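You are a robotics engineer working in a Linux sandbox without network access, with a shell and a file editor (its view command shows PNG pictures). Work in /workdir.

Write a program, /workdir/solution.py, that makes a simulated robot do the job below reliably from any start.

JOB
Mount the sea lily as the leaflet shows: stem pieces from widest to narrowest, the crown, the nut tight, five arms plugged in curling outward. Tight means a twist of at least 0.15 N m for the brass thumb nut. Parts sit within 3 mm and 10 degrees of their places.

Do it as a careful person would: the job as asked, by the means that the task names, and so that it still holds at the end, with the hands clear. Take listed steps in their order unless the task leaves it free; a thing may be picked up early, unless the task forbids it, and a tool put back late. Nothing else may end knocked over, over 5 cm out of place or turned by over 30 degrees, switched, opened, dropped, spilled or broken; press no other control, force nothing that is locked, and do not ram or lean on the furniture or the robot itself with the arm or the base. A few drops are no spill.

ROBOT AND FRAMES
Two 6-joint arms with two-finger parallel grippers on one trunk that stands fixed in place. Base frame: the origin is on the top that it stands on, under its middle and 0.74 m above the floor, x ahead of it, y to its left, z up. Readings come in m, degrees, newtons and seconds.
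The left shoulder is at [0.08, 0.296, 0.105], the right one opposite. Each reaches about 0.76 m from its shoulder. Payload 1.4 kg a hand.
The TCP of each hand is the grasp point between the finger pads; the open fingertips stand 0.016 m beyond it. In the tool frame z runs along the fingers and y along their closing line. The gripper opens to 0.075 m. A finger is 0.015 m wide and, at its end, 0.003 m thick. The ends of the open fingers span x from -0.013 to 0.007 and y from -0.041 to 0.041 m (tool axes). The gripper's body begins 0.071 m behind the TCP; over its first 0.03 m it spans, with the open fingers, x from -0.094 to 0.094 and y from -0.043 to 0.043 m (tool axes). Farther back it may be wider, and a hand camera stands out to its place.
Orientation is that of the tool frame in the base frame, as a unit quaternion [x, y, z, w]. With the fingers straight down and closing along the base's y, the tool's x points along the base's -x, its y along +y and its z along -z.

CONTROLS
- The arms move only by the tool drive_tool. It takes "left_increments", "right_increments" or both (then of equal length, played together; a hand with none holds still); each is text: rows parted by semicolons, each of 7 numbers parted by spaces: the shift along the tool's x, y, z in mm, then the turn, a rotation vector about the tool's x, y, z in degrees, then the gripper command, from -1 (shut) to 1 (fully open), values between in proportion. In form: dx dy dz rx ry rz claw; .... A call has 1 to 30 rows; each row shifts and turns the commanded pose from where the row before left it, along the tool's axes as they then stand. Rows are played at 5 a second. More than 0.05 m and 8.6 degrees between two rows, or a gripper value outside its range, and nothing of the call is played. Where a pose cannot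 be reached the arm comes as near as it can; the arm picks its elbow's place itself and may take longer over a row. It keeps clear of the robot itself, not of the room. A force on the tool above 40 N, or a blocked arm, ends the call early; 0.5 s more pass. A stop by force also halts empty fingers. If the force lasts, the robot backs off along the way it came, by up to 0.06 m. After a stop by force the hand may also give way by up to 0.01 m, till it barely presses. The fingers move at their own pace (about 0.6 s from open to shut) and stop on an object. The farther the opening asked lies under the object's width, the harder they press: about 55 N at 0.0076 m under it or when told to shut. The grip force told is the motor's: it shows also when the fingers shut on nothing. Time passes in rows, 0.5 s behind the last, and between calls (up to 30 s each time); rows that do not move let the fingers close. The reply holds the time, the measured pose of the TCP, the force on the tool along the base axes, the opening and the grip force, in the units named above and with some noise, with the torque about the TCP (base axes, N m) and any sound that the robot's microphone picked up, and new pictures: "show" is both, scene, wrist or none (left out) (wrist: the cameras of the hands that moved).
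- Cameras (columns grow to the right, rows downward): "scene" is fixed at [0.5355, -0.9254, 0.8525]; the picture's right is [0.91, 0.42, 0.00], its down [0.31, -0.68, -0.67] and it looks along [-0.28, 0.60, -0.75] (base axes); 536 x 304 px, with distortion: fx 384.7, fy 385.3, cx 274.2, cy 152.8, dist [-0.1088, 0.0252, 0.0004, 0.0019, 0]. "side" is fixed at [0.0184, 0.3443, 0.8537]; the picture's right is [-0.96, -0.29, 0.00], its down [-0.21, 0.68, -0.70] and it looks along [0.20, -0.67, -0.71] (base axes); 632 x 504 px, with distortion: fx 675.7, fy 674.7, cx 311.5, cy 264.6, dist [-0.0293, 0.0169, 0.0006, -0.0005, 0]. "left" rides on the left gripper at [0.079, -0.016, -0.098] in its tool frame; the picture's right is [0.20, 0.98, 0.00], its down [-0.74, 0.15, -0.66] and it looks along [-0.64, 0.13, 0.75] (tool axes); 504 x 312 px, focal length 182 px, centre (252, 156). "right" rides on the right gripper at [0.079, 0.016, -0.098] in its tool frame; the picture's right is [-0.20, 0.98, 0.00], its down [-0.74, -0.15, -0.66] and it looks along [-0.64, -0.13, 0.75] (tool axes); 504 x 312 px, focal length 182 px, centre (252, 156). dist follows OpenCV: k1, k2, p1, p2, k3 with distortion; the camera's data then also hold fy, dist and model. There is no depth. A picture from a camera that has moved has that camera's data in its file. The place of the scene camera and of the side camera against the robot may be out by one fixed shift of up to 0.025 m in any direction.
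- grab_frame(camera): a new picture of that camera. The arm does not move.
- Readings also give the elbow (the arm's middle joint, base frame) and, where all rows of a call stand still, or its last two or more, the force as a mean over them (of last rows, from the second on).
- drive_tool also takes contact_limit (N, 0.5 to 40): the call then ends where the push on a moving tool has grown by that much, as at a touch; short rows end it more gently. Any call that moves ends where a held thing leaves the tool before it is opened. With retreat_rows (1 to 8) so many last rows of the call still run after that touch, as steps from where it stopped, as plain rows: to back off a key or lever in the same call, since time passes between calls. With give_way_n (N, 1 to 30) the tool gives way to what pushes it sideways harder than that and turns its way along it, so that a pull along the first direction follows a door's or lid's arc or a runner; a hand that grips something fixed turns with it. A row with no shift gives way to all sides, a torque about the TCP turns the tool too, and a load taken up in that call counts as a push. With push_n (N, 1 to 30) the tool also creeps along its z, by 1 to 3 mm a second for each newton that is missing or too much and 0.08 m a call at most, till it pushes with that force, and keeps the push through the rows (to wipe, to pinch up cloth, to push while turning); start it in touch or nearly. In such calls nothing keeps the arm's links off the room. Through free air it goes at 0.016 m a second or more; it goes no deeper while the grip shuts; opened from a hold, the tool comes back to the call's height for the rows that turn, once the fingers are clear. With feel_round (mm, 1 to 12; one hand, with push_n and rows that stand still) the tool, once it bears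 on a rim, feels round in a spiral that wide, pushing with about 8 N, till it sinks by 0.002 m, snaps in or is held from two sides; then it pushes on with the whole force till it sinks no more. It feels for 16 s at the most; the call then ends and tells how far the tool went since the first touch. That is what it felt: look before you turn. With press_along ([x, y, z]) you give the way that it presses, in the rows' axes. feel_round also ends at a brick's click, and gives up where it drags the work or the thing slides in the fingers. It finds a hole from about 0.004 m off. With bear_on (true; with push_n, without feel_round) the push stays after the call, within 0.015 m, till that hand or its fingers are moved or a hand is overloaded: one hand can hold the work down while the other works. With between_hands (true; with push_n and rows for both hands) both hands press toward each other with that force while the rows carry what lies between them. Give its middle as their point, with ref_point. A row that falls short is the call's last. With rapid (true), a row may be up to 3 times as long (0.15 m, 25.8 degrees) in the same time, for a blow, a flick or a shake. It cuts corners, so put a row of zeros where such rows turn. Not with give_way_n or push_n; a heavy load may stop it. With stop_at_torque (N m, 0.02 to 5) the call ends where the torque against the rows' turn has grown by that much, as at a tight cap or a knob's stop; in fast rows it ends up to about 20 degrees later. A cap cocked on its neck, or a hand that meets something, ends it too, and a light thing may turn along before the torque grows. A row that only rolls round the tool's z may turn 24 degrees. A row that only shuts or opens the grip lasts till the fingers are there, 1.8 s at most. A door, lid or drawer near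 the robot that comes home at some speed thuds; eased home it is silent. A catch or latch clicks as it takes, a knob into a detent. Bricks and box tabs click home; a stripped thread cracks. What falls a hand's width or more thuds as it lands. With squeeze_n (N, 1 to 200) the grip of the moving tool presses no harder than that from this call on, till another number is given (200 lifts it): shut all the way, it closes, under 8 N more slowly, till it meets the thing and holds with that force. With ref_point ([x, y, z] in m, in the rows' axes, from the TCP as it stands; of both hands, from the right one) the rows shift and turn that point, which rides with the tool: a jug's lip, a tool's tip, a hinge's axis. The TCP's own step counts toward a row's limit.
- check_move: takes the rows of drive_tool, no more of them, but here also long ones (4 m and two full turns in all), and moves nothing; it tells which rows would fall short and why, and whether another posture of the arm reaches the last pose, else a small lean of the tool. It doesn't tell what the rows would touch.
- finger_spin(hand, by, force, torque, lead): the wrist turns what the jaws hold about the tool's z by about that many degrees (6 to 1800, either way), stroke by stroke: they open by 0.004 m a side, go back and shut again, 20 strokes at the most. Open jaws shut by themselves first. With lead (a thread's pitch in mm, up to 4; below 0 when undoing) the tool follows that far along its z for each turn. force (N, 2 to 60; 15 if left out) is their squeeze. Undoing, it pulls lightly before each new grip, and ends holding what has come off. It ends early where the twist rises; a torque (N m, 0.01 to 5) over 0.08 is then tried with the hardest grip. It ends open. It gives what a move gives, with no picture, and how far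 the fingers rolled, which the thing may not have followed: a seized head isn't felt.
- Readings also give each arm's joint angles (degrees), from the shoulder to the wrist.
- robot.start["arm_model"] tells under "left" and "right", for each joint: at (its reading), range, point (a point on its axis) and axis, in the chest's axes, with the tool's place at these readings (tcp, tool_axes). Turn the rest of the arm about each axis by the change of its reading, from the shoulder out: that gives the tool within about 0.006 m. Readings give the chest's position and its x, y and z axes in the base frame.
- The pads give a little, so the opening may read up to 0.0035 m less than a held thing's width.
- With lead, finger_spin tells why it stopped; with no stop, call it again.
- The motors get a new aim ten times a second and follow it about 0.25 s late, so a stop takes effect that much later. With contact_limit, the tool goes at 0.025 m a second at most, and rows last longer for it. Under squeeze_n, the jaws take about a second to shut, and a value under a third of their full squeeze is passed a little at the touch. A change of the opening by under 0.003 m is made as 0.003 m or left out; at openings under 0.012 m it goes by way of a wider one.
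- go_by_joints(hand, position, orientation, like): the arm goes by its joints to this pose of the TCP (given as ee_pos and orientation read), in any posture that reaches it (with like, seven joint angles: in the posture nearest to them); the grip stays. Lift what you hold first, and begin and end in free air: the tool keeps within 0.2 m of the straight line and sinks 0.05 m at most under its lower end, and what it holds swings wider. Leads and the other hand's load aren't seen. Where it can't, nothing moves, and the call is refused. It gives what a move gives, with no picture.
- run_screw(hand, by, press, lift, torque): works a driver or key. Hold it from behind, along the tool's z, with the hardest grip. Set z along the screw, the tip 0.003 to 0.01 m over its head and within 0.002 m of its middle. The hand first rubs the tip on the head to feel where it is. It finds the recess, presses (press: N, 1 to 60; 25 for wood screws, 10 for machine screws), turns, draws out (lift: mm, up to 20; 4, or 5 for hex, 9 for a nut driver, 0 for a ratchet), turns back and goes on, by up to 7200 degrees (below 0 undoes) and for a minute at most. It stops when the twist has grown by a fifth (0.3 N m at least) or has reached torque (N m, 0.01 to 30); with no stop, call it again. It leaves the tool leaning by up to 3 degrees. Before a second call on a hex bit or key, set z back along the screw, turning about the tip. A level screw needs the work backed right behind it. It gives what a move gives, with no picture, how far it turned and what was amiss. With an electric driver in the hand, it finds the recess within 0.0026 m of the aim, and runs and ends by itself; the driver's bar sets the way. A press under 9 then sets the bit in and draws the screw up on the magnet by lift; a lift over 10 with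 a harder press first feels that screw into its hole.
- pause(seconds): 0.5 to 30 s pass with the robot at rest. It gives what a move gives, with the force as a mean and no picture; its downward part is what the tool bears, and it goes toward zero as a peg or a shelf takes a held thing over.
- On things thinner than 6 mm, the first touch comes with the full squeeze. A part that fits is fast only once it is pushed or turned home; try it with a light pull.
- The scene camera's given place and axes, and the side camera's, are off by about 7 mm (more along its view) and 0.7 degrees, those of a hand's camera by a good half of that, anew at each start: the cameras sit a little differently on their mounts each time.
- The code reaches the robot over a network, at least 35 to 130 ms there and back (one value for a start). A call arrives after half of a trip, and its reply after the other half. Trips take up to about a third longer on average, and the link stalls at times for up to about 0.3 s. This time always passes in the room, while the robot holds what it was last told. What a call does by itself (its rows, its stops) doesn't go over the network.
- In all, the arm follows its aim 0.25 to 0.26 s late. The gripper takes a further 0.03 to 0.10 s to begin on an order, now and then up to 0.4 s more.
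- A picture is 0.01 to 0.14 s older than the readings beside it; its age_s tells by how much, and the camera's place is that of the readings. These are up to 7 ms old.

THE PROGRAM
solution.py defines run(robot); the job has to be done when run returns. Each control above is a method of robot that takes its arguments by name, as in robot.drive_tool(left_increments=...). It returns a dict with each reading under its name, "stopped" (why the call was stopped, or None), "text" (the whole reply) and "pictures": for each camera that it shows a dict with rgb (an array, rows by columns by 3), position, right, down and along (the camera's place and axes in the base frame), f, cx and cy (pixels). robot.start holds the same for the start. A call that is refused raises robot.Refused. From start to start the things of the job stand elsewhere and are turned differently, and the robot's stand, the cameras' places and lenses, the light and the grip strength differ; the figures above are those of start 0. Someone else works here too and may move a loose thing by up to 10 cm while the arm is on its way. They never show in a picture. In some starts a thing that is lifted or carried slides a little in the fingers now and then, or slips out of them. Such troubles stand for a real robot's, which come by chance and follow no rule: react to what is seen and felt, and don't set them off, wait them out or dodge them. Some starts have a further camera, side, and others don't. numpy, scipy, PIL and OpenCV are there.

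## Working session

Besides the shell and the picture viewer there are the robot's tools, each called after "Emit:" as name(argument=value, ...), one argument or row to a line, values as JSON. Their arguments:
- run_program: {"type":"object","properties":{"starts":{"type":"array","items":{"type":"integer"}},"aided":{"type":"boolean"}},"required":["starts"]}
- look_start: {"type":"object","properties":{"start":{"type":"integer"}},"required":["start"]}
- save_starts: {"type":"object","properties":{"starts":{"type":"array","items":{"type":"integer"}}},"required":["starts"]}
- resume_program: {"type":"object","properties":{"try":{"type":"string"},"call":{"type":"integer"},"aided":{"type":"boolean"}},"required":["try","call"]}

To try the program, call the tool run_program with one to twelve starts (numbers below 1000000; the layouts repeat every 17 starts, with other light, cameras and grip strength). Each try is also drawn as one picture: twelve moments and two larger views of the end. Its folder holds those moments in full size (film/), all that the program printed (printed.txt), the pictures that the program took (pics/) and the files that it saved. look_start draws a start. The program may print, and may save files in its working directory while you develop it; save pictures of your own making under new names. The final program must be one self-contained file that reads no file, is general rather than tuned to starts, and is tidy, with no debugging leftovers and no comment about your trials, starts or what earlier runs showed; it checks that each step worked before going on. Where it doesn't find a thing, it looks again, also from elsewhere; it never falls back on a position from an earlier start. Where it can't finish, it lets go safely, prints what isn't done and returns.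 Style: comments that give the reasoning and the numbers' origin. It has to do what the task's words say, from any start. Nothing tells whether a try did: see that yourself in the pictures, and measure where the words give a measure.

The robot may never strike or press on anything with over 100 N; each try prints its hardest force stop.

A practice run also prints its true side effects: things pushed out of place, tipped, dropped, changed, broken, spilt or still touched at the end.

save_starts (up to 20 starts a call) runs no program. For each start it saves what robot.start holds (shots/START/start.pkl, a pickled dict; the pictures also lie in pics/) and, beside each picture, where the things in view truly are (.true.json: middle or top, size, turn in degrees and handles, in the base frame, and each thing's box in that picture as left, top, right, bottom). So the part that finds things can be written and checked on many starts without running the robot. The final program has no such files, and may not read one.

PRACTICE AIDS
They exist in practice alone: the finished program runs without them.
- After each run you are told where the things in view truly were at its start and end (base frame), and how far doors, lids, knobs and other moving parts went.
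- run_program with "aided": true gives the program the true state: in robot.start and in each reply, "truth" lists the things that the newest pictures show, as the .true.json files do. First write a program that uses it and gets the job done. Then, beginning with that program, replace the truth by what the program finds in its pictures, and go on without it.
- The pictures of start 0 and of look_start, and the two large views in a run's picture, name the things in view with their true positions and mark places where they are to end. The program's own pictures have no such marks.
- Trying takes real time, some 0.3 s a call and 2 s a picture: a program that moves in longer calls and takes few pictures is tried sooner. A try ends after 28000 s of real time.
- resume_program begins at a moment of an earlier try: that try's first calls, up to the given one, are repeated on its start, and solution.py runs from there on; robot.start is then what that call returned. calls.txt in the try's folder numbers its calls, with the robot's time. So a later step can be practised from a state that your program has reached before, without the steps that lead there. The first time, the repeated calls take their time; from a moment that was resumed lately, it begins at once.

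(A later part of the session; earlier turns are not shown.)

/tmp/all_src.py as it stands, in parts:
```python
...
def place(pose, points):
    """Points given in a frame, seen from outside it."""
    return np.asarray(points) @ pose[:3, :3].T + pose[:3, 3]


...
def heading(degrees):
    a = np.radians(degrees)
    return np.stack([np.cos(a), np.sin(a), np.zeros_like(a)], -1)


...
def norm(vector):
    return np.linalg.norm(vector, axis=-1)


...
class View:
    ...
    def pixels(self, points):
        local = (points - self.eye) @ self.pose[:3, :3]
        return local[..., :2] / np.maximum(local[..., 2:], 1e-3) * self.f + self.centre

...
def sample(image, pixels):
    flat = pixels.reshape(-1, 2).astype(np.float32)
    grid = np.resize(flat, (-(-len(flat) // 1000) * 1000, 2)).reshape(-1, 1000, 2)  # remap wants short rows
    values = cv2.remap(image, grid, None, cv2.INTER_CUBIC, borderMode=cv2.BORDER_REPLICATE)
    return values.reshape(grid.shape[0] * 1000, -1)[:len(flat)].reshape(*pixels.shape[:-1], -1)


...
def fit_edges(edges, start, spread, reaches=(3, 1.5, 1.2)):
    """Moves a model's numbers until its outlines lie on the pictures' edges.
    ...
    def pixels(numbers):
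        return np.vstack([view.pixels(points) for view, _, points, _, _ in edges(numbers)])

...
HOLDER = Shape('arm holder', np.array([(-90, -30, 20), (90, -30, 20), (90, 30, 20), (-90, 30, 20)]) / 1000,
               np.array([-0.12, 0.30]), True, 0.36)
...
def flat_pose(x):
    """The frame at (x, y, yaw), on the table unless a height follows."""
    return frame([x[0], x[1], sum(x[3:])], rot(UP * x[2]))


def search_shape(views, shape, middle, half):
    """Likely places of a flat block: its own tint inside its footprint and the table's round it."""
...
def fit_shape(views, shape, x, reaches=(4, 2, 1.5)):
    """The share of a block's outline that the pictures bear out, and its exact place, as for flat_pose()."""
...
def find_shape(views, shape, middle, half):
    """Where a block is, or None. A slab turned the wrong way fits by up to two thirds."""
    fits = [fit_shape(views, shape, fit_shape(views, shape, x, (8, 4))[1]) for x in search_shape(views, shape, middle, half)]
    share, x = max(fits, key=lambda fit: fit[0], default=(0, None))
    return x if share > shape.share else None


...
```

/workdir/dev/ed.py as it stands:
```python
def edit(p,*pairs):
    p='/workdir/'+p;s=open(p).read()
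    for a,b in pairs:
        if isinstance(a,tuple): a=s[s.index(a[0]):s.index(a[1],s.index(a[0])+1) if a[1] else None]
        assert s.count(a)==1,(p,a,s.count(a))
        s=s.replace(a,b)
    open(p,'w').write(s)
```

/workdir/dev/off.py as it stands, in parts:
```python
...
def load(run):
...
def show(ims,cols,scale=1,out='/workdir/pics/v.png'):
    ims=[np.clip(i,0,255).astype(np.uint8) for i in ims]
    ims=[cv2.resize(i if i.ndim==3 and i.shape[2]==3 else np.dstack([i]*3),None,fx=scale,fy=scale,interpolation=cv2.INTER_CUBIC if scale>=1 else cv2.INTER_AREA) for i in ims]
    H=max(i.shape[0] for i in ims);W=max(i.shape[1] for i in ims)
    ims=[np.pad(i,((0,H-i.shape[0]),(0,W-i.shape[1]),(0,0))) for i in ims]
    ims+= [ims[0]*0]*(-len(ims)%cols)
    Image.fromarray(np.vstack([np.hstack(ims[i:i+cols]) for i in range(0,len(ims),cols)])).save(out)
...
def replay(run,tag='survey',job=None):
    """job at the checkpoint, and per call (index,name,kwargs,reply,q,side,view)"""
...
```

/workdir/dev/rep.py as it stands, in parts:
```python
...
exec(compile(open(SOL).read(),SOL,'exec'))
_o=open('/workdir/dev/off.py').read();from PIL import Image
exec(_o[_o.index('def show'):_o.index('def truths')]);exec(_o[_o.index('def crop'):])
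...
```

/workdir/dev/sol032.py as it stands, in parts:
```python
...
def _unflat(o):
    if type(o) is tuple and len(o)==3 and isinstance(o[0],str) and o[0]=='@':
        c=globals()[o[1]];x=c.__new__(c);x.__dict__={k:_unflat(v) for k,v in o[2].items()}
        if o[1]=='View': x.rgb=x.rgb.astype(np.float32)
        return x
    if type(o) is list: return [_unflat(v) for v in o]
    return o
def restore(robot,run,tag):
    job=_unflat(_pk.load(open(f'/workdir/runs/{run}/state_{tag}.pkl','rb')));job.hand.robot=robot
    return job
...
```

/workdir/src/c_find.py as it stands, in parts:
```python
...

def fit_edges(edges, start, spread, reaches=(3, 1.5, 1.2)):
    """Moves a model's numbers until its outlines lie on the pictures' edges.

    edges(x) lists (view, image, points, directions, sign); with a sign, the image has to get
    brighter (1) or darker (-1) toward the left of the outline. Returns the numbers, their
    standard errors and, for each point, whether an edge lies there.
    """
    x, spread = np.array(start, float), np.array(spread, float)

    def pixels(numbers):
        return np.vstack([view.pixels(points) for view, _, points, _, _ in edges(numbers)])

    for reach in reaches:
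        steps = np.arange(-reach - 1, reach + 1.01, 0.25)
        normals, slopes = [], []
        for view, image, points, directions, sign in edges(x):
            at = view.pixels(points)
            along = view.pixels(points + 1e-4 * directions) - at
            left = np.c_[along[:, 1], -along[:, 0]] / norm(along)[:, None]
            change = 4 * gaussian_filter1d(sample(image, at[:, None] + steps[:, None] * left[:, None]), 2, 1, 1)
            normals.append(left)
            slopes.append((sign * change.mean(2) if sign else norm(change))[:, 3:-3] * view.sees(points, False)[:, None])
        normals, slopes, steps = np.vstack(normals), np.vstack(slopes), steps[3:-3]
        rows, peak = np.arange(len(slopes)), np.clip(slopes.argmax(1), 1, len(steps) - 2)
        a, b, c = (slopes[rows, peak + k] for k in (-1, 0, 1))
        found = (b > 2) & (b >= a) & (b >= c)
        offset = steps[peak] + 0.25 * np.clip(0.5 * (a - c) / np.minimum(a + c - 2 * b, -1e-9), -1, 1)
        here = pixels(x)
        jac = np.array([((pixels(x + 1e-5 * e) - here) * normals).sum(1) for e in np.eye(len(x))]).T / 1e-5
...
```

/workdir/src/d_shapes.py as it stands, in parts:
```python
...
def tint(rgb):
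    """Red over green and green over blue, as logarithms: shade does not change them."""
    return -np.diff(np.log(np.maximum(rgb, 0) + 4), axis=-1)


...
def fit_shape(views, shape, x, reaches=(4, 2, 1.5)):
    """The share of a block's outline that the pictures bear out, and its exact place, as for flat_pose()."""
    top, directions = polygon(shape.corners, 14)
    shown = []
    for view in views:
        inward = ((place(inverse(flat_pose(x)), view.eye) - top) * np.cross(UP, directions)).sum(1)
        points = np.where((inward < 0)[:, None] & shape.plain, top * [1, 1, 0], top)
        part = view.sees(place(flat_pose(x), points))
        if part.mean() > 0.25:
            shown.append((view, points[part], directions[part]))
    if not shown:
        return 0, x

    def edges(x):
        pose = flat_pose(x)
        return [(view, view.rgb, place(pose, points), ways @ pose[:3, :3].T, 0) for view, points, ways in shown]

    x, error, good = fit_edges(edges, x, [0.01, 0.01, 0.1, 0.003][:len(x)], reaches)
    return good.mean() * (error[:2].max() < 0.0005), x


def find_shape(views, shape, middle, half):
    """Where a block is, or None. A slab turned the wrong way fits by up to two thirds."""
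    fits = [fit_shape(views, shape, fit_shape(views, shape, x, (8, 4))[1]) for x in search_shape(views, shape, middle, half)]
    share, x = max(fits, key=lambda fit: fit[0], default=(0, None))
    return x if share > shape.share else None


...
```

View /workdir/pics/v.png

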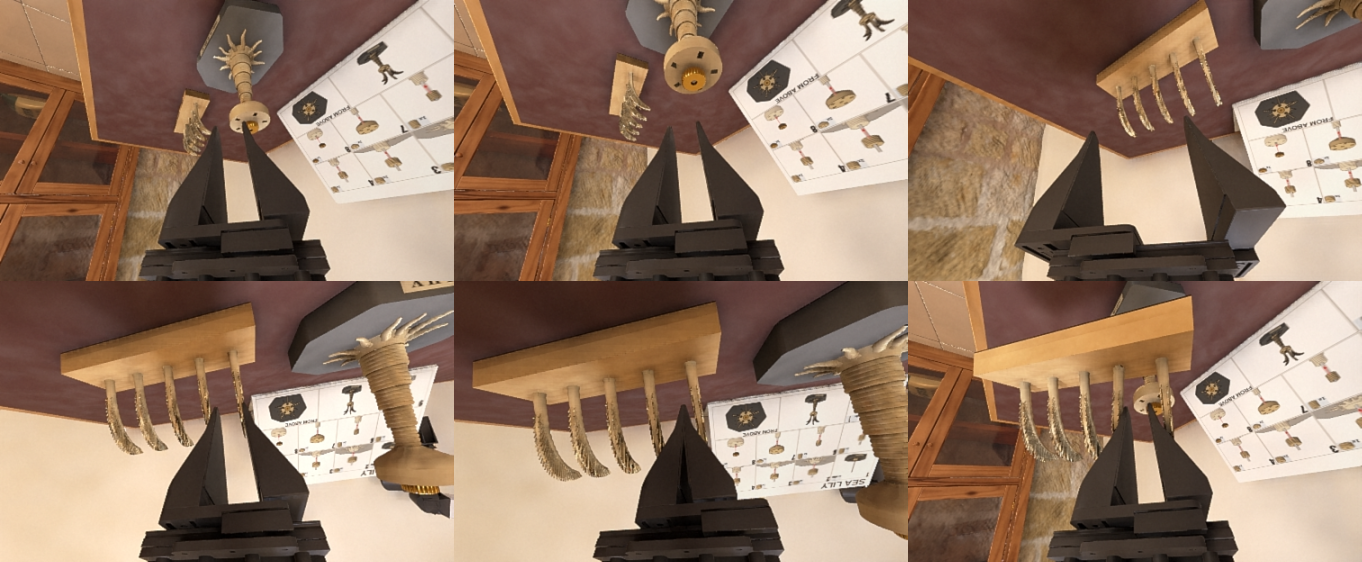

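```bash
cd /workdir && cat > /tmp/a.py <<'E'
exec(open('/workdir/dev/off.py').read())
job,L=replay('034_start1','survey');V=job.views
print(job.holder*[1000,1000,57.3],job.base*[1000,1000,57.3])
for x in search_shape(V,HOLDER,job.foot+0.48*heading(-18),0.24):
    s,y=fit_shape(V,HOLDER,fit_shape(V,HOLDER,x,(8,4))[1]);print(x*[1000,1000,57.3],s,y*[1000,1000,57.3])
ims=[]
for i in (451,452,453,454,460):
    v=L[i]['v'];s,x=fit_shape([v],HOLDER,job.holder);y=find_shape([v],HOLDER,job.holder,0.14)
    print(i,s,x*[1000,1000,57.3],None if y is None else (fit_shape([v],HOLDER,y)[0],y*[1000,1000,57.3]))
    im=v.rgb.copy()
    for z in (1,0): cv2.polylines(im,[np.round(v.pixels(place(flat_pose(x),HOLDER.corners*[1,1,z]))*16).astype(np.int32)],True,(0,255,0),1,cv2.LINE_AA,4)
    ims.append(im)
for v in V[-4:]:
    im=v.rgb.copy()
    for z in (1,0): cv2.polylines(im,[np.round(v.pixels(place(flat_pose(job.holder),HOLDER.corners*[1,1,z]))*16).astype(np.int32)],True,(0,255,0),1,cv2.LINE_AA,4)
    ims.append(im)
show([i[:200] for i in ims],3,0.9)
E
python3 /tmp/a.py
```

```text
[ 497.9  -474.59  -36.5 ] [ 335.75 -302.71  315.88]
[ 492.41 -468.53  144.01] 0.515527950310559 [ 497.9  -474.59  143.52]
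[ 492.41 -468.53  138.28] 0.5175983436853002 [ 497.9  -474.59  143.51]
[ 492.41 -468.53  149.74] 0.515527950310559 [ 497.9  -474.59  143.51]
[ 492.41 -468.53  324.02] 0.515527950310559 [ 497.9  -474.59  323.53]
[ 492.41 -468.53  318.29] 0.5175983436853002 [ 497.9  -474.59  323.53]
[ 492.41 -468.53  329.75] 0.515527950310559 [ 497.9  -474.59  323.53]
451 0.9 [ 508.45 -480.38  -36.36] (np.float64(0.896551724137931), array([ 508.48, -480.36,  143.73]))
452 0.7083333333333334 [ 502.86 -478.78  -36.33] (np.float64(0.723404255319149), array([ 502.86, -478.79,  143.7 ]))
453 0.5535714285714286 [ 496.97 -474.31  -36.74] (np.float64(0.8928571428571429), array([ 489.35, -468.78,  143.44]))
454 0.5892857142857143 [ 497.76 -474.66  -36.11] (np.float64(0.7321428571428571), array([ 488.97, -468.24,  143.85]))
460 0.6071428571428571 [ 498.86 -475.48  -36.42] (np.float64(0.7142857142857143), array([ 488.37, -467.75,  143.6 ]))
```

View /workdir/pics/v.png

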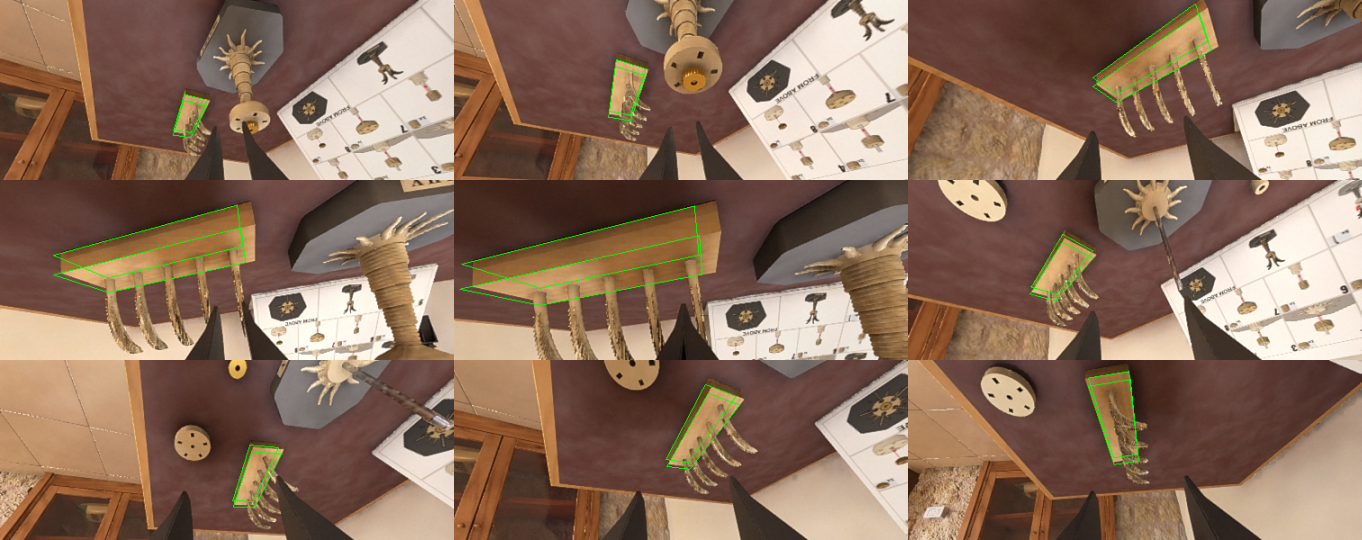

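```bash
cd /workdir && cat > /tmp/a.py <<'E'
exec(open('/workdir/dev/off.py').read())
for n in ('loca','locb'):
    P=pickle.load(open(f'/workdir/dev/{n}.pkl','rb'))
    print(type(P),len(P))
    p=P[0]
    print({k:(type(v).__name__,getattr(v,'shape',None),v if isinstance(v,(str,int,float,bool)) else '') for k,v in p.items()} if isinstance(p,dict) else [(type(v),getattr(v,'shape',None), v if isinstance(v,(str,int,float,bool)) else '') for v in p])
E
python3 /tmp/a.py; ls runs | tail -32 | tr '\n' ' '; df -h . | tail -1
```

```text
<class 'list'> 73
{'run': ('str', None, '032_start0'), 'i': ('int', None, 25), 'shape': ('str', None, 'base'), 'last': ('ndarray', (3,), ''), 'view': ('tuple', None, ''), 'truth': ('list', None, ''), 'n': ('int', None, 0), 'waiting': ('list', None, ''), 'x': ('ndarray', (3,), ''), 'j': ('int', None, 25)}
<class 'list'> 79
{'run': ('str', None, '032_start16'), 'i': ('int', None, 103), 'shape': ('str', None, 'base'), 'last': ('ndarray', (3,), ''), 'view': ('tuple', None, ''), 'truth': ('list', None, ''), 'n': ('int', None, 0), 'waiting': ('list', None, ''), 'x': ('ndarray', (3,), ''), 'j': ('int', None, 103)}
024_start6 024_start7 024_start8 024_start9 025_start6 026_start6 027_start8 028_start0 028_start11 028_start13 028_start5 029_start0 030_start11 030_start14 030_start15 030_start16 030_start5 030_start8 031_start16 032_start0 032_start10 032_start14 032_start16 032_start3 032_start5 033_start3 034_start1 034_start14 034_start16 034_start2 034_start4 034_start5 /dev/vda        252G  4.4G   77G   6% /
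```

```bash
cd /workdir && cat > /tmp/e.py <<'E'
exec(open('dev/ed.py').read())
edit('src/d_shapes.py',(("    def edges(x):\n        pose = flat_pose(x)","    return good.mean()"),'''    def fit(x, images, sign, reaches):
        def edges(x):
            pose = flat_pose(x)
            return [(view, image, place(pose, points), ways @ pose[:3, :3].T, sign)
                    for image, (view, points, ways) in zip(images, shown)]
        return fit_edges(edges, x, [0.01, 0.01, 0.1, 0.003][:len(x)], reaches)

    if shape.plain:
        # The edge between its top and a shaded side could pass for its foot. The tint doesn't change there.
        x = fit(x, [np.float32(300 * tint(view.rgb) @ shape.tint) for view, _, _ in shown], 1, (16, 8, 4))[0]
    x, error, good = fit(x, [view.rgb for view, _, _ in shown], 0, reaches)
'''))
E
python3 /tmp/e.py; cat > /tmp/a.py <<'E'
exec(open('/workdir/dev/off.py').read())
P=[p for n in ('loca','locb') for p in pickle.load(open(f'/workdir/dev/{n}.pkl','rb')) if p['shape']!='base']
D=[(p['run'],p['i'],_unflat(p['view']),p['x']) for p in P]
job,L=replay('034_start1','survey')
D+=[('034_1',i,L[i]['v'],np.array([0.4892,-0.4686,np.radians(-36.5)])) for i in (451,452,453,454,460)]
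for run,i,v,x in D:
    o=[]
    for d in (0,-0.01,0.01,-0.02,0.02):
        s,y=fit_shape([v],HOLDER,x+d*heading(np.degrees(x[2])))
        o.append('%.2f %4.1f'%(s,norm((y-x)[:2])*1000))
    print(run[-8:],i,' | '.join(o))
E
time python3 /tmp/a.py
```

```text
2_start0 350 0.84  0.0 | 0.80  0.1 | 0.76  0.0 | 0.80  0.5 | 0.77  0.0
2_start0 361 0.93  0.0 | 0.93  0.0 | 0.93  0.0 | 0.93  0.0 | 0.93  0.0
2_start0 362 0.93  0.0 | 0.93  0.0 | 0.95  0.2 | 0.64 22.1 | 0.61 23.1
2_start0 391 0.95  0.0 | 0.95  0.0 | 0.95  0.0 | 0.62  9.7 | 0.95  0.0
2_start0 420 0.96  0.0 | 0.96  0.0 | 0.96  0.0 | 0.96  0.0 | 0.96  0.0
2_start0 449 0.98  0.0 | 0.98  0.0 | 0.96  0.0 | 0.98  0.0 | 0.95  0.0
2_start0 482 1.00  0.0 | 1.00  0.0 | 0.98  0.0 | 1.00  0.0 | 0.58  8.0
2_start0 571 1.00  0.0 | 1.00  0.0 | 1.00  0.0 | 1.00  0.0 | 1.00  0.0
2_start0 581 1.00  0.0 | 1.00  0.0 | 0.95  0.0 | 1.00  0.2 | 0.95  0.0
2_start5 722 0.43  6.2 | 0.45 14.7 | 0.55  2.6 | 0.71 14.6 | 0.71  0.1
2_start5 733 0.62  0.0 | 0.62  0.0 | 0.62  0.0 | 0.62  0.0 | 0.63  0.0
2_start5 734 0.66  0.0 | 0.66  0.0 | 0.66  0.0 | 0.77 20.3 | 0.66  0.0
2_start5 735 0.70  0.0 | 0.70  0.0 | 0.62  1.8 | 0.59 12.6 | 0.68  2.5
2_start5 773 0.88  0.0 | 0.88  0.0 | 0.88  0.0 | 0.89  0.0 | 0.89  0.0
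2_start5 774 0.71  0.0 | 0.71  0.0 | 0.71  0.0 | 0.66 15.5 | 0.71  0.0
2_start5 1014 0.95  0.0 | 0.95  0.0 | 0.95  0.0 | 0.95  0.0 | 0.96  0.0
2_start5 1015 0.71  0.0 | 0.70  0.0 | 0.70  0.0 | 0.72 18.2 | 0.70  0.0
2_start5 1046 0.71  1.6 | 0.70  1.6 | 0.69  1.6 | 0.67 10.5 | 0.68  1.6
2_start5 1077 0.68  0.0 | 0.70  0.1 | 0.67  0.0 | 0.57 26.5 | 0.56 16.9
2_start5 1116 0.88  0.0 | 0.88  0.0 | 0.88  0.0 | 0.88  0.0 | 0.88  0.0
_start14 571 0.57  0.6 | 0.62  0.6 | 0.59  9.2 | 0.63  0.0 | 0.59  9.2
_start14 583 0.95  0.0 | 0.95  0.0 | 0.95  0.0 | 0.95  0.0 | 0.95  0.0
_start14 584 0.66  0.0 | 0.66  0.0 | 0.59  1.2 | 0.66  0.0 | 0.64 14.9
_start14 625 0.71  0.0 | 0.71  0.0 | 0.71  0.0 | 0.66 10.9 | 0.71  0.0
_start14 658 0.65  0.0 | 0.65  0.0 | 0.64  0.0 | 0.66 14.3 | 0.64  0.0
_start14 691 0.71  0.0 | 0.71  0.0 | 0.70  0.0 | 0.70  0.1 | 0.69  0.0
_start14 725 0.69  0.0 | 0.70  0.0 | 0.68  0.0 | 0.59 27.0 | 0.67  0.0
_start14 741 0.93  0.0 | 0.69  2.2 | 0.86  0.0 | 0.88  0.0 | 0.81  0.0
_start16 425 0.88  0.0 | 0.88  0.0 | 0.88  0.0 | 0.88  0.0 | 0.88  0.0
_start16 426 0.93  0.0 | 0.93  0.0 | 0.86  1.7 | 0.54 16.6 | 0.61 18.1
_start16 455 0.71  0.0 | 0.71  0.0 | 0.71  0.0 | 0.72  0.0 | 0.61 19.6
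_start16 483 0.74  0.0 | 0.75  0.0 | 0.74  0.0 | 0.57 17.7 | 0.71  0.0
_start16 509 0.94  0.0 | 0.96  0.0 | 0.92  0.0 | 0.58  9.2 | 0.90  0.0
_start16 524 0.96  0.0 | 0.96  0.0 | 0.96  0.0 | 0.96  0.0 | 0.96  0.0
_start16 525 0.92  0.0 | 0.94  0.0 | 0.90  0.0 | 0.65 13.4 | 0.89  0.0
_start16 535 0.95  0.0 | 0.95  0.0 | 0.95  0.0 | 0.95  0.0 | 0.95  0.0
_start16 536 0.92  0.0 | 0.94  0.0 | 0.90  0.0 | 0.59 12.5 | 0.87  0.0
_start16 548 0.95  0.0 | 0.95  0.0 | 0.95  0.0 | 0.95  0.0 | 0.95  0.0
_start16 549 0.96  0.0 | 0.98  0.0 | 0.94  0.0 | 0.45 16.5 | 0.92  0.0
_start10 381 0.71  0.0 | 0.71  0.0 | 0.71  0.0 | 0.70  0.0 | 0.71  0.0
_start10 382 0.89  0.0 | 0.88  1.5 | 0.89  0.0 | 0.55  6.4 | 0.59  7.8
_start10 410 0.84  0.0 | 0.86  0.0 | 0.84  0.0 | 0.86  0.0 | 0.59 20.9
_start10 445 0.80  0.0 | 0.78  0.0 | 0.80  0.0 | 0.78  0.0 | 0.61 14.6
_start10 476 0.56  2.7 | 0.57  2.7 | 0.55  2.7 | 0.60  2.8 | 0.40 11.2
_start10 510 0.98  0.0 | 0.98  0.0 | 0.96  0.0 | 0.68 18.1 | 0.94  0.0
2_start3 355 0.64  0.0 | 0.64  0.0 | 0.63  0.0 | 0.55 30.4 | 0.76 23.4
2_start3 356 0.68  2.1 | 0.68  2.1 | 0.61  4.1 | 0.52 16.2 | 0.57 30.2
2_start3 597 0.71  0.0 | 0.71  0.0 | 0.71  0.0 | 0.64 24.3 | 0.68 22.9
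2_start3 598 0.65  0.0 | 0.64  0.0 | 0.65  0.0 | 0.64  0.0 | 0.59 13.7
2_start3 641 0.82  0.0 | 0.82  0.0 | 0.82  0.0 | 0.75  1.1 | 0.82  0.0
2_start3 642 0.64  0.0 | 0.63  0.0 | 0.63  0.0 | 0.55 20.9 | 0.62  0.0
2_start3 748 0.67  0.0 | 0.68  0.1 | 0.66  0.0 | 0.56 25.1 | 0.55 17.0
2_start3 894 0.84  0.0 | 0.84  0.0 | 0.84  0.0 | 0.75  0.9 | 0.84  0.0
2_start3 909 0.84  0.0 | 0.86  0.0 | 0.82  0.0 | 0.82  0.0 | 0.84  0.0
2_start3 961 0.86  0.0 | 0.86  0.0 | 0.86  0.0 | 0.86  0.0 | 0.86  0.0
034_1 451 0.84  2.0 | 0.82  2.0 | 0.87  2.0 | 0.81  2.0 | 0.90  2.0
034_1 452 0.80  0.9 | 0.76  0.9 | 0.81  0.9 | 0.77  0.9 | 0.83  0.9
034_1 453 0.89  0.2 | 0.89  0.2 | 0.89  0.2 | 0.69 20.9 | 0.68  1.4
034_1 454 0.73  0.4 | 0.73  0.4 | 0.73  0.4 | 0.55 23.3 | 0.54 24.2
034_1 460 0.70  1.2 | 0.70  1.2 | 0.70  1.2 | 0.52 21.1 | 0.62 19.4
real	0m3.133s
user	0m2.696s
sys	0m0.432s
```

```bash
cd /workdir && cat > /tmp/e.py <<'E'
exec(open('dev/ed.py').read())
edit('src/d_shapes.py',("""    return good.mean() * (error[:2].max() < 0.0005), x
""","""    ways = np.vstack([ways for _, _, ways in shown])[good, :2]
    pinned = np.linalg.eigvalsh(ways.T @ ways)[0] > 6.5  # the long sides alone would fit anywhere along them
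    return good.mean() * (pinned and error[:2].max() < 0.0005), x
"""))
E
python3 /tmp/e.py; time python3 /tmp/a.py
```

```text
2_start0 350 0.84  0.0 | 0.80  0.1 | 0.76  0.0 | 0.80  0.5 | 0.77  0.0
2_start0 361 0.93  0.0 | 0.93  0.0 | 0.93  0.0 | 0.93  0.0 | 0.93  0.0
2_start0 362 0.93  0.0 | 0.93  0.0 | 0.95  0.2 | 0.64 22.1 | 0.61 23.1
2_start0 391 0.95  0.0 | 0.95  0.0 | 0.95  0.0 | 0.62  9.7 | 0.95  0.0
2_start0 420 0.96  0.0 | 0.96  0.0 | 0.96  0.0 | 0.96  0.0 | 0.96  0.0
2_start0 449 0.98  0.0 | 0.98  0.0 | 0.96  0.0 | 0.98  0.0 | 0.95  0.0
2_start0 482 1.00  0.0 | 1.00  0.0 | 0.98  0.0 | 1.00  0.0 | 0.58  8.0
2_start0 571 1.00  0.0 | 1.00  0.0 | 1.00  0.0 | 1.00  0.0 | 1.00  0.0
2_start0 581 1.00  0.0 | 1.00  0.0 | 0.95  0.0 | 1.00  0.2 | 0.95  0.0
2_start5 722 0.00  6.2 | 0.45 14.7 | 0.55  2.6 | 0.71 14.6 | 0.71  0.1
2_start5 733 0.62  0.0 | 0.62  0.0 | 0.62  0.0 | 0.62  0.0 | 0.63  0.0
2_start5 734 0.66  0.0 | 0.66  0.0 | 0.66  0.0 | 0.77 20.3 | 0.66  0.0
2_start5 735 0.70  0.0 | 0.70  0.0 | 0.62  1.8 | 0.59 12.6 | 0.68  2.5
2_start5 773 0.88  0.0 | 0.88  0.0 | 0.88  0.0 | 0.89  0.0 | 0.89  0.0
2_start5 774 0.71  0.0 | 0.71  0.0 | 0.71  0.0 | 0.66 15.5 | 0.71  0.0
2_start5 1014 0.95  0.0 | 0.95  0.0 | 0.95  0.0 | 0.95  0.0 | 0.96  0.0
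2_start5 1015 0.71  0.0 | 0.70  0.0 | 0.70  0.0 | 0.72 18.2 | 0.70  0.0
2_start5 1046 0.71  1.6 | 0.70  1.6 | 0.69  1.6 | 0.67 10.5 | 0.68  1.6
2_start5 1077 0.68  0.0 | 0.70  0.1 | 0.67  0.0 | 0.57 26.5 | 0.56 16.9
2_start5 1116 0.88  0.0 | 0.88  0.0 | 0.88  0.0 | 0.88  0.0 | 0.88  0.0
_start14 571 0.57  0.6 | 0.62  0.6 | 0.59  9.2 | 0.63  0.0 | 0.59  9.2
_start14 583 0.95  0.0 | 0.95  0.0 | 0.95  0.0 | 0.95  0.0 | 0.95  0.0
_start14 584 0.66  0.0 | 0.66  0.0 | 0.59  1.2 | 0.66  0.0 | 0.64 14.9
_start14 625 0.71  0.0 | 0.71  0.0 | 0.71  0.0 | 0.66 10.9 | 0.71  0.0
_start14 658 0.65  0.0 | 0.65  0.0 | 0.64  0.0 | 0.66 14.3 | 0.64  0.0
_start14 691 0.71  0.0 | 0.71  0.0 | 0.70  0.0 | 0.70  0.1 | 0.69  0.0
_start14 725 0.69  0.0 | 0.70  0.0 | 0.68  0.0 | 0.59 27.0 | 0.67  0.0
_start14 741 0.93  0.0 | 0.69  2.2 | 0.86  0.0 | 0.88  0.0 | 0.81  0.0
_start16 425 0.88  0.0 | 0.88  0.0 | 0.88  0.0 | 0.88  0.0 | 0.88  0.0
_start16 426 0.93  0.0 | 0.93  0.0 | 0.86  1.7 | 0.54 16.6 | 0.61 18.1
_start16 455 0.71  0.0 | 0.71  0.0 | 0.71  0.0 | 0.72  0.0 | 0.61 19.6
_start16 483 0.74  0.0 | 0.75  0.0 | 0.74  0.0 | 0.57 17.7 | 0.71  0.0
_start16 509 0.94  0.0 | 0.96  0.0 | 0.92  0.0 | 0.58  9.2 | 0.90  0.0
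_start16 524 0.96  0.0 | 0.96  0.0 | 0.96  0.0 | 0.96  0.0 | 0.96  0.0
_start16 525 0.92  0.0 | 0.94  0.0 | 0.90  0.0 | 0.65 13.4 | 0.89  0.0
_start16 535 0.95  0.0 | 0.95  0.0 | 0.95  0.0 | 0.95  0.0 | 0.95  0.0
_start16 536 0.92  0.0 | 0.94  0.0 | 0.90  0.0 | 0.59 12.5 | 0.87  0.0
_start16 548 0.95  0.0 | 0.95  0.0 | 0.95  0.0 | 0.95  0.0 | 0.95  0.0
_start16 549 0.96  0.0 | 0.98  0.0 | 0.94  0.0 | 0.00 16.5 | 0.92  0.0
_start10 381 0.71  0.0 | 0.71  0.0 | 0.71  0.0 | 0.70  0.0 | 0.71  0.0
_start10 382 0.89  0.0 | 0.88  1.5 | 0.89  0.0 | 0.55  6.4 | 0.59  7.8
_start10 410 0.84  0.0 | 0.86  0.0 | 0.84  0.0 | 0.86  0.0 | 0.59 20.9
_start10 445 0.80  0.0 | 0.78  0.0 | 0.80  0.0 | 0.78  0.0 | 0.61 14.6
_start10 476 0.56  2.7 | 0.57  2.7 | 0.55  2.7 | 0.60  2.8 | 0.00 11.2
_start10 510 0.98  0.0 | 0.98  0.0 | 0.96  0.0 | 0.68 18.1 | 0.94  0.0
2_start3 355 0.64  0.0 | 0.64  0.0 | 0.63  0.0 | 0.55 30.4 | 0.76 23.4
2_start3 356 0.68  2.1 | 0.68  2.1 | 0.61  4.1 | 0.52 16.2 | 0.57 30.2
2_start3 597 0.71  0.0 | 0.71  0.0 | 0.71  0.0 | 0.64 24.3 | 0.68 22.9
2_start3 598 0.65  0.0 | 0.64  0.0 | 0.65  0.0 | 0.64  0.0 | 0.59 13.7
2_start3 641 0.82  0.0 | 0.82  0.0 | 0.82  0.0 | 0.75  1.1 | 0.82  0.0
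2_start3 642 0.64  0.0 | 0.63  0.0 | 0.63  0.0 | 0.55 20.9 | 0.62  0.0
2_start3 748 0.67  0.0 | 0.68  0.1 | 0.66  0.0 | 0.56 25.1 | 0.55 17.0
2_start3 894 0.84  0.0 | 0.84  0.0 | 0.84  0.0 | 0.75  0.9 | 0.84  0.0
2_start3 909 0.84  0.0 | 0.86  0.0 | 0.82  0.0 | 0.82  0.0 | 0.84  0.0
2_start3 961 0.86  0.0 | 0.86  0.0 | 0.86  0.0 | 0.86  0.0 | 0.86  0.0
034_1 451 0.84  2.0 | 0.82  2.0 | 0.87  2.0 | 0.81  2.0 | 0.90  2.0
034_1 452 0.80  0.9 | 0.76  0.9 | 0.81  0.9 | 0.77  0.9 | 0.83  0.9
034_1 453 0.89  0.2 | 0.89  0.2 | 0.89  0.2 | 0.69 20.9 | 0.68  1.4
034_1 454 0.73  0.4 | 0.73  0.4 | 0.73  0.4 | 0.00 23.3 | 0.00 24.2
034_1 460 0.70  1.2 | 0.70  1.2 | 0.70  1.2 | 0.00 21.1 | 0.62 19.4
real	0m3.099s
user	0m2.701s
sys	0m0.396s
```

```bash
cd /workdir && cat > /tmp/e.py <<'E'
exec(open('dev/ed.py').read())
edit('src/d_shapes.py',(("    def fit(x, images, sign, reaches):","def find_shape"),'''    def edges(x, images, sign):
        pose = flat_pose(x)
        return [(view, image, place(pose, points), ways @ pose[:3, :3].T, sign)
                for image, (view, points, ways) in zip(images, shown)]

    spread, pictures = [0.01, 0.01, 0.1, 0.003][:len(x)], [view.rgb for view, _, _ in shown]
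    # On a plain block the edge between the top and a shaded side could pass for the foot. The tint tells them apart.
    tinted = [np.float32(30 * tint(rgb) @ shape.tint / norm(shape.tint) ** 2) for rgb in pictures]
    if shape.plain:
        x = fit_edges(lambda x: edges(x, tinted, 1), x, spread, (16, 8, 4))[0]
    x, error, good = fit_edges(lambda x: edges(x, pictures, 0), x, spread, reaches)
    if shape.plain:
        good &= np.concatenate([np.diff(across(*edge[:4], np.array([-3, 2]))[1][..., 0]).ravel() > 10 for edge in edges(x, tinted, 1)])
    ways = np.vstack([ways for _, _, ways in shown])[good, :2]
    pinned = np.linalg.eigvalsh(ways.T @ ways)[0] > 6.5  # the long sides alone would fit anywhere along them
    return good.mean() * (pinned and error[:2].max() < 0.0005), x


'''))
edit('src/c_find.py',("""            at = view.pixels(points)
            along = view.pixels(points + 1e-4 * directions) - at
            left = np.c_[along[:, 1], -along[:, 0]] / norm(along)[:, None]
            change = 4 * gaussian_filter1d(sample(image, at[:, None] + steps[:, None] * left[:, None]), 2, 1, 1)
""","""            left, profiles = across(view, image, points, directions, steps)
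            change = 4 * gaussian_filter1d(profiles, 2, 1, 1)
"""),("def fit_edges(",'''def across(view, image, points, directions, steps):
    """Which way is left of an outline in the picture, and the image so many pixels that way."""
    at = view.pixels(points)
    along = view.pixels(points + 1e-4 * directions) - at
    left = np.c_[along[:, 1], -along[:, 0]] / norm(along)[:, None]
    return left, sample(image, at[:, None] + steps[:, None] * left[:, None])


def fit_edges('''))
E
python3 /tmp/e.py; time python3 /tmp/a.py
```

```text
2_start0 350 0.80  0.0 | 0.76  0.1 | 0.73  0.0 | 0.75  0.5 | 0.73  0.0
2_start0 361 0.93  0.0 | 0.93  0.0 | 0.93  0.0 | 0.93  0.0 | 0.93  0.0
2_start0 362 0.91  0.0 | 0.91  0.0 | 0.91  0.2 | 0.00 20.4 | 0.00 26.3
2_start0 391 0.95  0.0 | 0.95  0.0 | 0.95  0.0 | 0.00  9.7 | 0.95  0.0
2_start0 420 0.96  0.0 | 0.96  0.0 | 0.96  0.0 | 0.96  0.0 | 0.96  0.0
2_start0 449 0.98  0.0 | 0.98  0.0 | 0.96  0.0 | 0.98  0.0 | 0.95  0.0
2_start0 482 0.98  0.0 | 0.98  0.0 | 0.96  0.0 | 0.98  0.0 | 0.00  8.0
2_start0 571 1.00  0.0 | 1.00  0.0 | 1.00  0.0 | 1.00  0.0 | 1.00  0.0
2_start0 581 1.00  0.0 | 1.00  0.0 | 0.95  0.0 | 1.00  0.2 | 0.95  0.0
2_start5 722 0.00  6.2 | 0.00 14.7 | 0.00  2.6 | 0.00 14.6 | 0.61  0.1
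2_start5 733 0.00  0.0 | 0.00  0.0 | 0.00  0.0 | 0.00  0.0 | 0.00  0.0
2_start5 734 0.64  0.0 | 0.64  0.0 | 0.64  0.0 | 0.00 20.4 | 0.64  0.0
2_start5 735 0.68  0.0 | 0.68  0.0 | 0.59  1.9 | 0.00 12.6 | 0.64  2.5
2_start5 773 0.86  0.0 | 0.86  0.0 | 0.86  0.0 | 0.88  0.0 | 0.88  0.0
2_start5 774 0.70  0.0 | 0.70  0.0 | 0.70  0.0 | 0.00 15.5 | 0.70  0.0
2_start5 1014 0.91  0.0 | 0.91  0.0 | 0.91  0.0 | 0.91  0.0 | 0.93  0.0
2_start5 1015 0.71  0.0 | 0.70  0.0 | 0.70  0.0 | 0.00 18.2 | 0.70  0.0
2_start5 1046 0.71  1.6 | 0.70  1.6 | 0.69  1.6 | 0.00 15.3 | 0.68  1.6
2_start5 1077 0.68  0.0 | 0.70  0.1 | 0.65  0.0 | 0.00 26.5 | 0.00 16.9
2_start5 1116 0.88  0.0 | 0.88  0.0 | 0.88  0.0 | 0.88  0.0 | 0.88  0.0
_start14 571 0.50  0.6 | 0.50  0.6 | 0.00  9.2 | 0.54  0.0 | 0.00  9.2
_start14 583 0.95  0.0 | 0.95  0.0 | 0.95  0.0 | 0.95  0.0 | 0.95  0.0
_start14 584 0.64  0.0 | 0.64  0.0 | 0.57  1.2 | 0.64  0.0 | 0.00 15.9
_start14 625 0.70  0.0 | 0.70  0.0 | 0.70  0.0 | 0.00 10.9 | 0.70  0.0
_start14 658 0.65  0.0 | 0.65  0.0 | 0.64  0.0 | 0.00 14.5 | 0.64  0.0
_start14 691 0.71  0.0 | 0.71  0.0 | 0.70  0.0 | 0.70  0.1 | 0.69  0.0
_start14 725 0.69  0.0 | 0.70  0.0 | 0.68  0.0 | 0.00 27.0 | 0.67  0.0
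_start14 741 0.93  0.0 | 0.69  2.2 | 0.86  0.0 | 0.88  0.0 | 0.81  0.0
_start16 425 0.88  0.0 | 0.88  0.0 | 0.88  0.0 | 0.88  0.0 | 0.88  0.0
_start16 426 0.86  0.0 | 0.86  0.0 | 0.82  1.7 | 0.00 16.6 | 0.00 18.1
_start16 455 0.70  0.0 | 0.69  0.0 | 0.70  0.0 | 0.70  0.0 | 0.00 19.6
_start16 483 0.74  0.0 | 0.75  0.0 | 0.74  0.0 | 0.00 17.7 | 0.71  0.0
_start16 509 0.94  0.0 | 0.96  0.0 | 0.92  0.0 | 0.00 12.3 | 0.90  0.0
_start16 524 0.95  0.0 | 0.95  0.0 | 0.95  0.0 | 0.95  0.0 | 0.95  0.0
_start16 525 0.90  0.0 | 0.92  0.0 | 0.88  0.0 | 0.00 13.4 | 0.87  0.0
_start16 535 0.93  0.0 | 0.93  0.0 | 0.93  0.0 | 0.93  0.0 | 0.93  0.0
_start16 536 0.90  0.0 | 0.92  0.0 | 0.88  0.0 | 0.00 12.5 | 0.85  0.0
_start16 548 0.93  0.0 | 0.93  0.0 | 0.93  0.0 | 0.93  0.0 | 0.93  0.0
_start16 549 0.94  0.0 | 0.96  0.0 | 0.92  0.0 | 0.00 16.5 | 0.90  0.0
_start10 381 0.71  0.0 | 0.71  0.0 | 0.71  0.0 | 0.70  0.0 | 0.71  0.0
_start10 382 0.88  0.0 | 0.82  1.5 | 0.88  0.0 | 0.00  6.4 | 0.00  7.8
_start10 410 0.84  0.0 | 0.86  0.0 | 0.84  0.0 | 0.86  0.0 | 0.00 20.9
_start10 445 0.80  0.0 | 0.78  0.0 | 0.80  0.0 | 0.78  0.0 | 0.00 14.6
_start10 476 0.56  2.7 | 0.57  2.7 | 0.55  2.7 | 0.60  2.8 | 0.00  9.3
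_start10 510 0.98  0.0 | 0.98  0.0 | 0.96  0.0 | 0.00 18.1 | 0.94  0.0
2_start3 355 0.00  0.0 | 0.00  0.0 | 0.00  0.0 | 0.00 30.4 | 0.00 23.4
2_start3 356 0.64  2.1 | 0.64  2.1 | 0.59  4.1 | 0.00 16.2 | 0.00 30.2
2_start3 597 0.00  0.0 | 0.00  0.0 | 0.00  0.0 | 0.00 24.3 | 0.00 22.9
2_start3 598 0.65  0.0 | 0.64  0.0 | 0.65  0.0 | 0.64  0.0 | 0.00 13.7
2_start3 641 0.80  0.0 | 0.80  0.0 | 0.80  0.0 | 0.71  1.1 | 0.80  0.0
2_start3 642 0.62  0.0 | 0.62  0.0 | 0.61  0.0 | 0.00 20.8 | 0.60  0.0
2_start3 748 0.65  0.0 | 0.66  0.1 | 0.64  0.0 | 0.00 25.3 | 0.00 17.0
2_start3 894 0.84  0.0 | 0.84  0.0 | 0.84  0.0 | 0.75  0.9 | 0.84  0.0
2_start3 909 0.84  0.0 | 0.86  0.0 | 0.82  0.0 | 0.82  0.0 | 0.84  0.0
2_start3 961 0.86  0.0 | 0.86  0.0 | 0.86  0.0 | 0.86  0.0 | 0.86  0.0
034_1 451 0.81  2.0 | 0.79  2.0 | 0.83  2.0 | 0.78  2.0 | 0.86  2.0
034_1 452 0.78  0.9 | 0.75  0.9 | 0.79  0.9 | 0.74  0.9 | 0.83  0.9
034_1 453 0.84  0.2 | 0.84  0.2 | 0.84  0.2 | 0.00 20.7 | 0.66  1.4
034_1 454 0.70  0.4 | 0.70  0.4 | 0.70  0.4 | 0.00 23.3 | 0.00 24.3
034_1 460 0.68  1.2 | 0.68  1.2 | 0.68  1.2 | 0.00 21.1 | 0.00 19.4
real	0m3.292s
user	0m2.829s
sys	0m0.460s
```

```bash
cd /workdir && cat >> /tmp/a.py <<'E'
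ims=[]
for run,i,v,x in D:
    if (run[-1],i) in (('5',722),('5',733),('3',355),('3',597),('3',356),('0',476)):
        im=v.rgb.copy()
        for z in (1,0): cv2.polylines(im,[np.round(v.pixels(place(flat_pose(x),HOLDER.corners*[1,1,z]))*16).astype(np.int32)],True,(0,255,0),1,cv2.LINE_AA,4)
        ims.append(np.vstack([v.rgb[:170],np.dstack([128+150*tint(v.rgb)@HOLDER.tint/norm(HOLDER.tint)]*3)[:170]*0.7+0.3*im[:170]]))
show(ims,3,0.9)
E
python3 /tmp/a.py >/dev/null
```

```text
(no output)
```

View /workdir/pics/v.png

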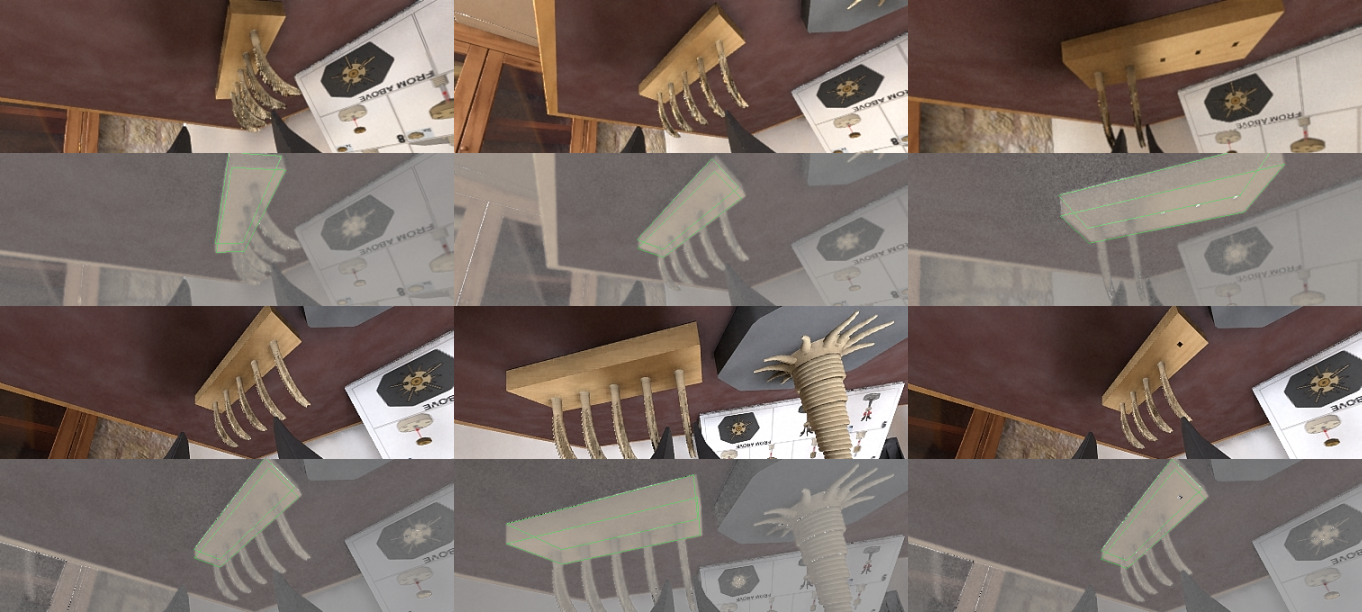

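```bash
cd /workdir && cat > /tmp/e.py <<'E'
exec(open('dev/ed.py').read())
edit('src/d_shapes.py',(("    if shape.plain:\n        good &=","def find_shape"),'''    if shape.plain:
        parting = np.vstack([across(*edge[:4], np.array([-3, 2]))[1][..., 0] for edge in edges(x, tinted, 1)]) @ [-1, 1] > 10
        on_ends = np.abs(np.vstack([ways for _, _, ways in shown])[:, 1]) > 0.5
        good &= parting & ((parting & on_ends).sum() > 6)  # the long sides alone would fit anywhere along them
    return good.mean() * (error[:2].max() < 0.0005), x


'''))
E
python3 /tmp/e.py; python3 /tmp/a.py | awk '{bad=0; for(i=3;i<=NF;i+=3){ if(($i>0 && $(i+1)>3)||($i==0 && $(i+1)<3)) bad=1}; if(bad)print}'
cat > /tmp/c.py <<'E'
exec(open('/workdir/dev/off.py').read())
for run in ['022_start%d'%k for k in range(6)]+['024_start%d'%k for k in range(6,14)]+['030_start%d'%k for k in (14,15,16)]+['034_start%d'%k for k in (1,2,4,5,14,16)]:
    job=restore(None,run,'survey');t=time.time()
    x=find_shape(job.views,HOLDER,job.foot+0.48*heading(-18),0.24)
    print(run,'%.1fs'%(time.time()-t),None if x is None else ('%.2f'%fit_shape(job.views,HOLDER,x)[0],(x-job.holder)[:2]*1000),end=' | ')
E
python3 /tmp/c.py
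```

```text
2_start5 722 0.00  6.2 | 0.00 14.7 | 0.00  2.6 | 0.00 14.6 | 0.61  0.1
_start14 571 0.50  0.6 | 0.50  0.6 | 0.23  9.2 | 0.54  0.0 | 0.21  9.2
_start10 382 0.88  0.0 | 0.82  1.5 | 0.88  0.0 | 0.41  6.4 | 0.00  7.8
2_start3 356 0.64  2.1 | 0.64  2.1 | 0.59  4.1 | 0.00 16.2 | 0.00 30.2
022_start0 0.9s ('0.67', array([-1.26,  0.32])) | 022_start1 0.8s ('0.69', array([ 0.57, -0.12])) | 022_start2 0.8s ('0.73', array([-0.24,  0.11])) | 022_start3 0.8s ('0.72', array([ 0.45, -0.38])) | 022_start4 0.9s ('0.71', array([0.81, 0.27])) | 022_start5 0.7s ('0.55', array([ 1.03, -0.84])) | 024_start6 0.8s ('0.78', array([0.33, 0.53])) | 024_start7 0.8s ('0.72', array([-1.11,  0.15])) | 024_start8 0.8s ('0.70', array([-0.52,  1.44])) | 024_start9 0.8s ('0.59', array([ 1.54, -0.06])) | 024_start10 0.8s ('0.84', array([1.  , 0.24])) | 024_start11 0.9s ('0.80', array([0.18, 0.37])) | 024_start12 0.8s ('0.68', array([ 0.79, -0.12])) | 024_start13 0.8s ('0.60', array([10.79, -3.17])) | 030_start14 0.7s ('0.55', array([ 0., -0.])) | 030_start15 0.8s ('0.75', array([0.01, 0.  ])) | 030_start16 0.8s ('0.66', array([0.01, 0.01])) | 034_start1 0.8s ('0.69', array([-7.75,  5.81])) | 034_start2 0.8s ('0.74', array([-0., -0.])) | 034_start4 0.8s ('0.71', array([ 0.01, -0.01])) | 034_start5 0.6s ('0.55', array([-25.6 ,   6.95])) | 034_start14 0.7s ('0.49', array([-0.02, -0.  ])) | 034_start16 0.8s ('0.65', array([0.01, 0.01])) | 
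```

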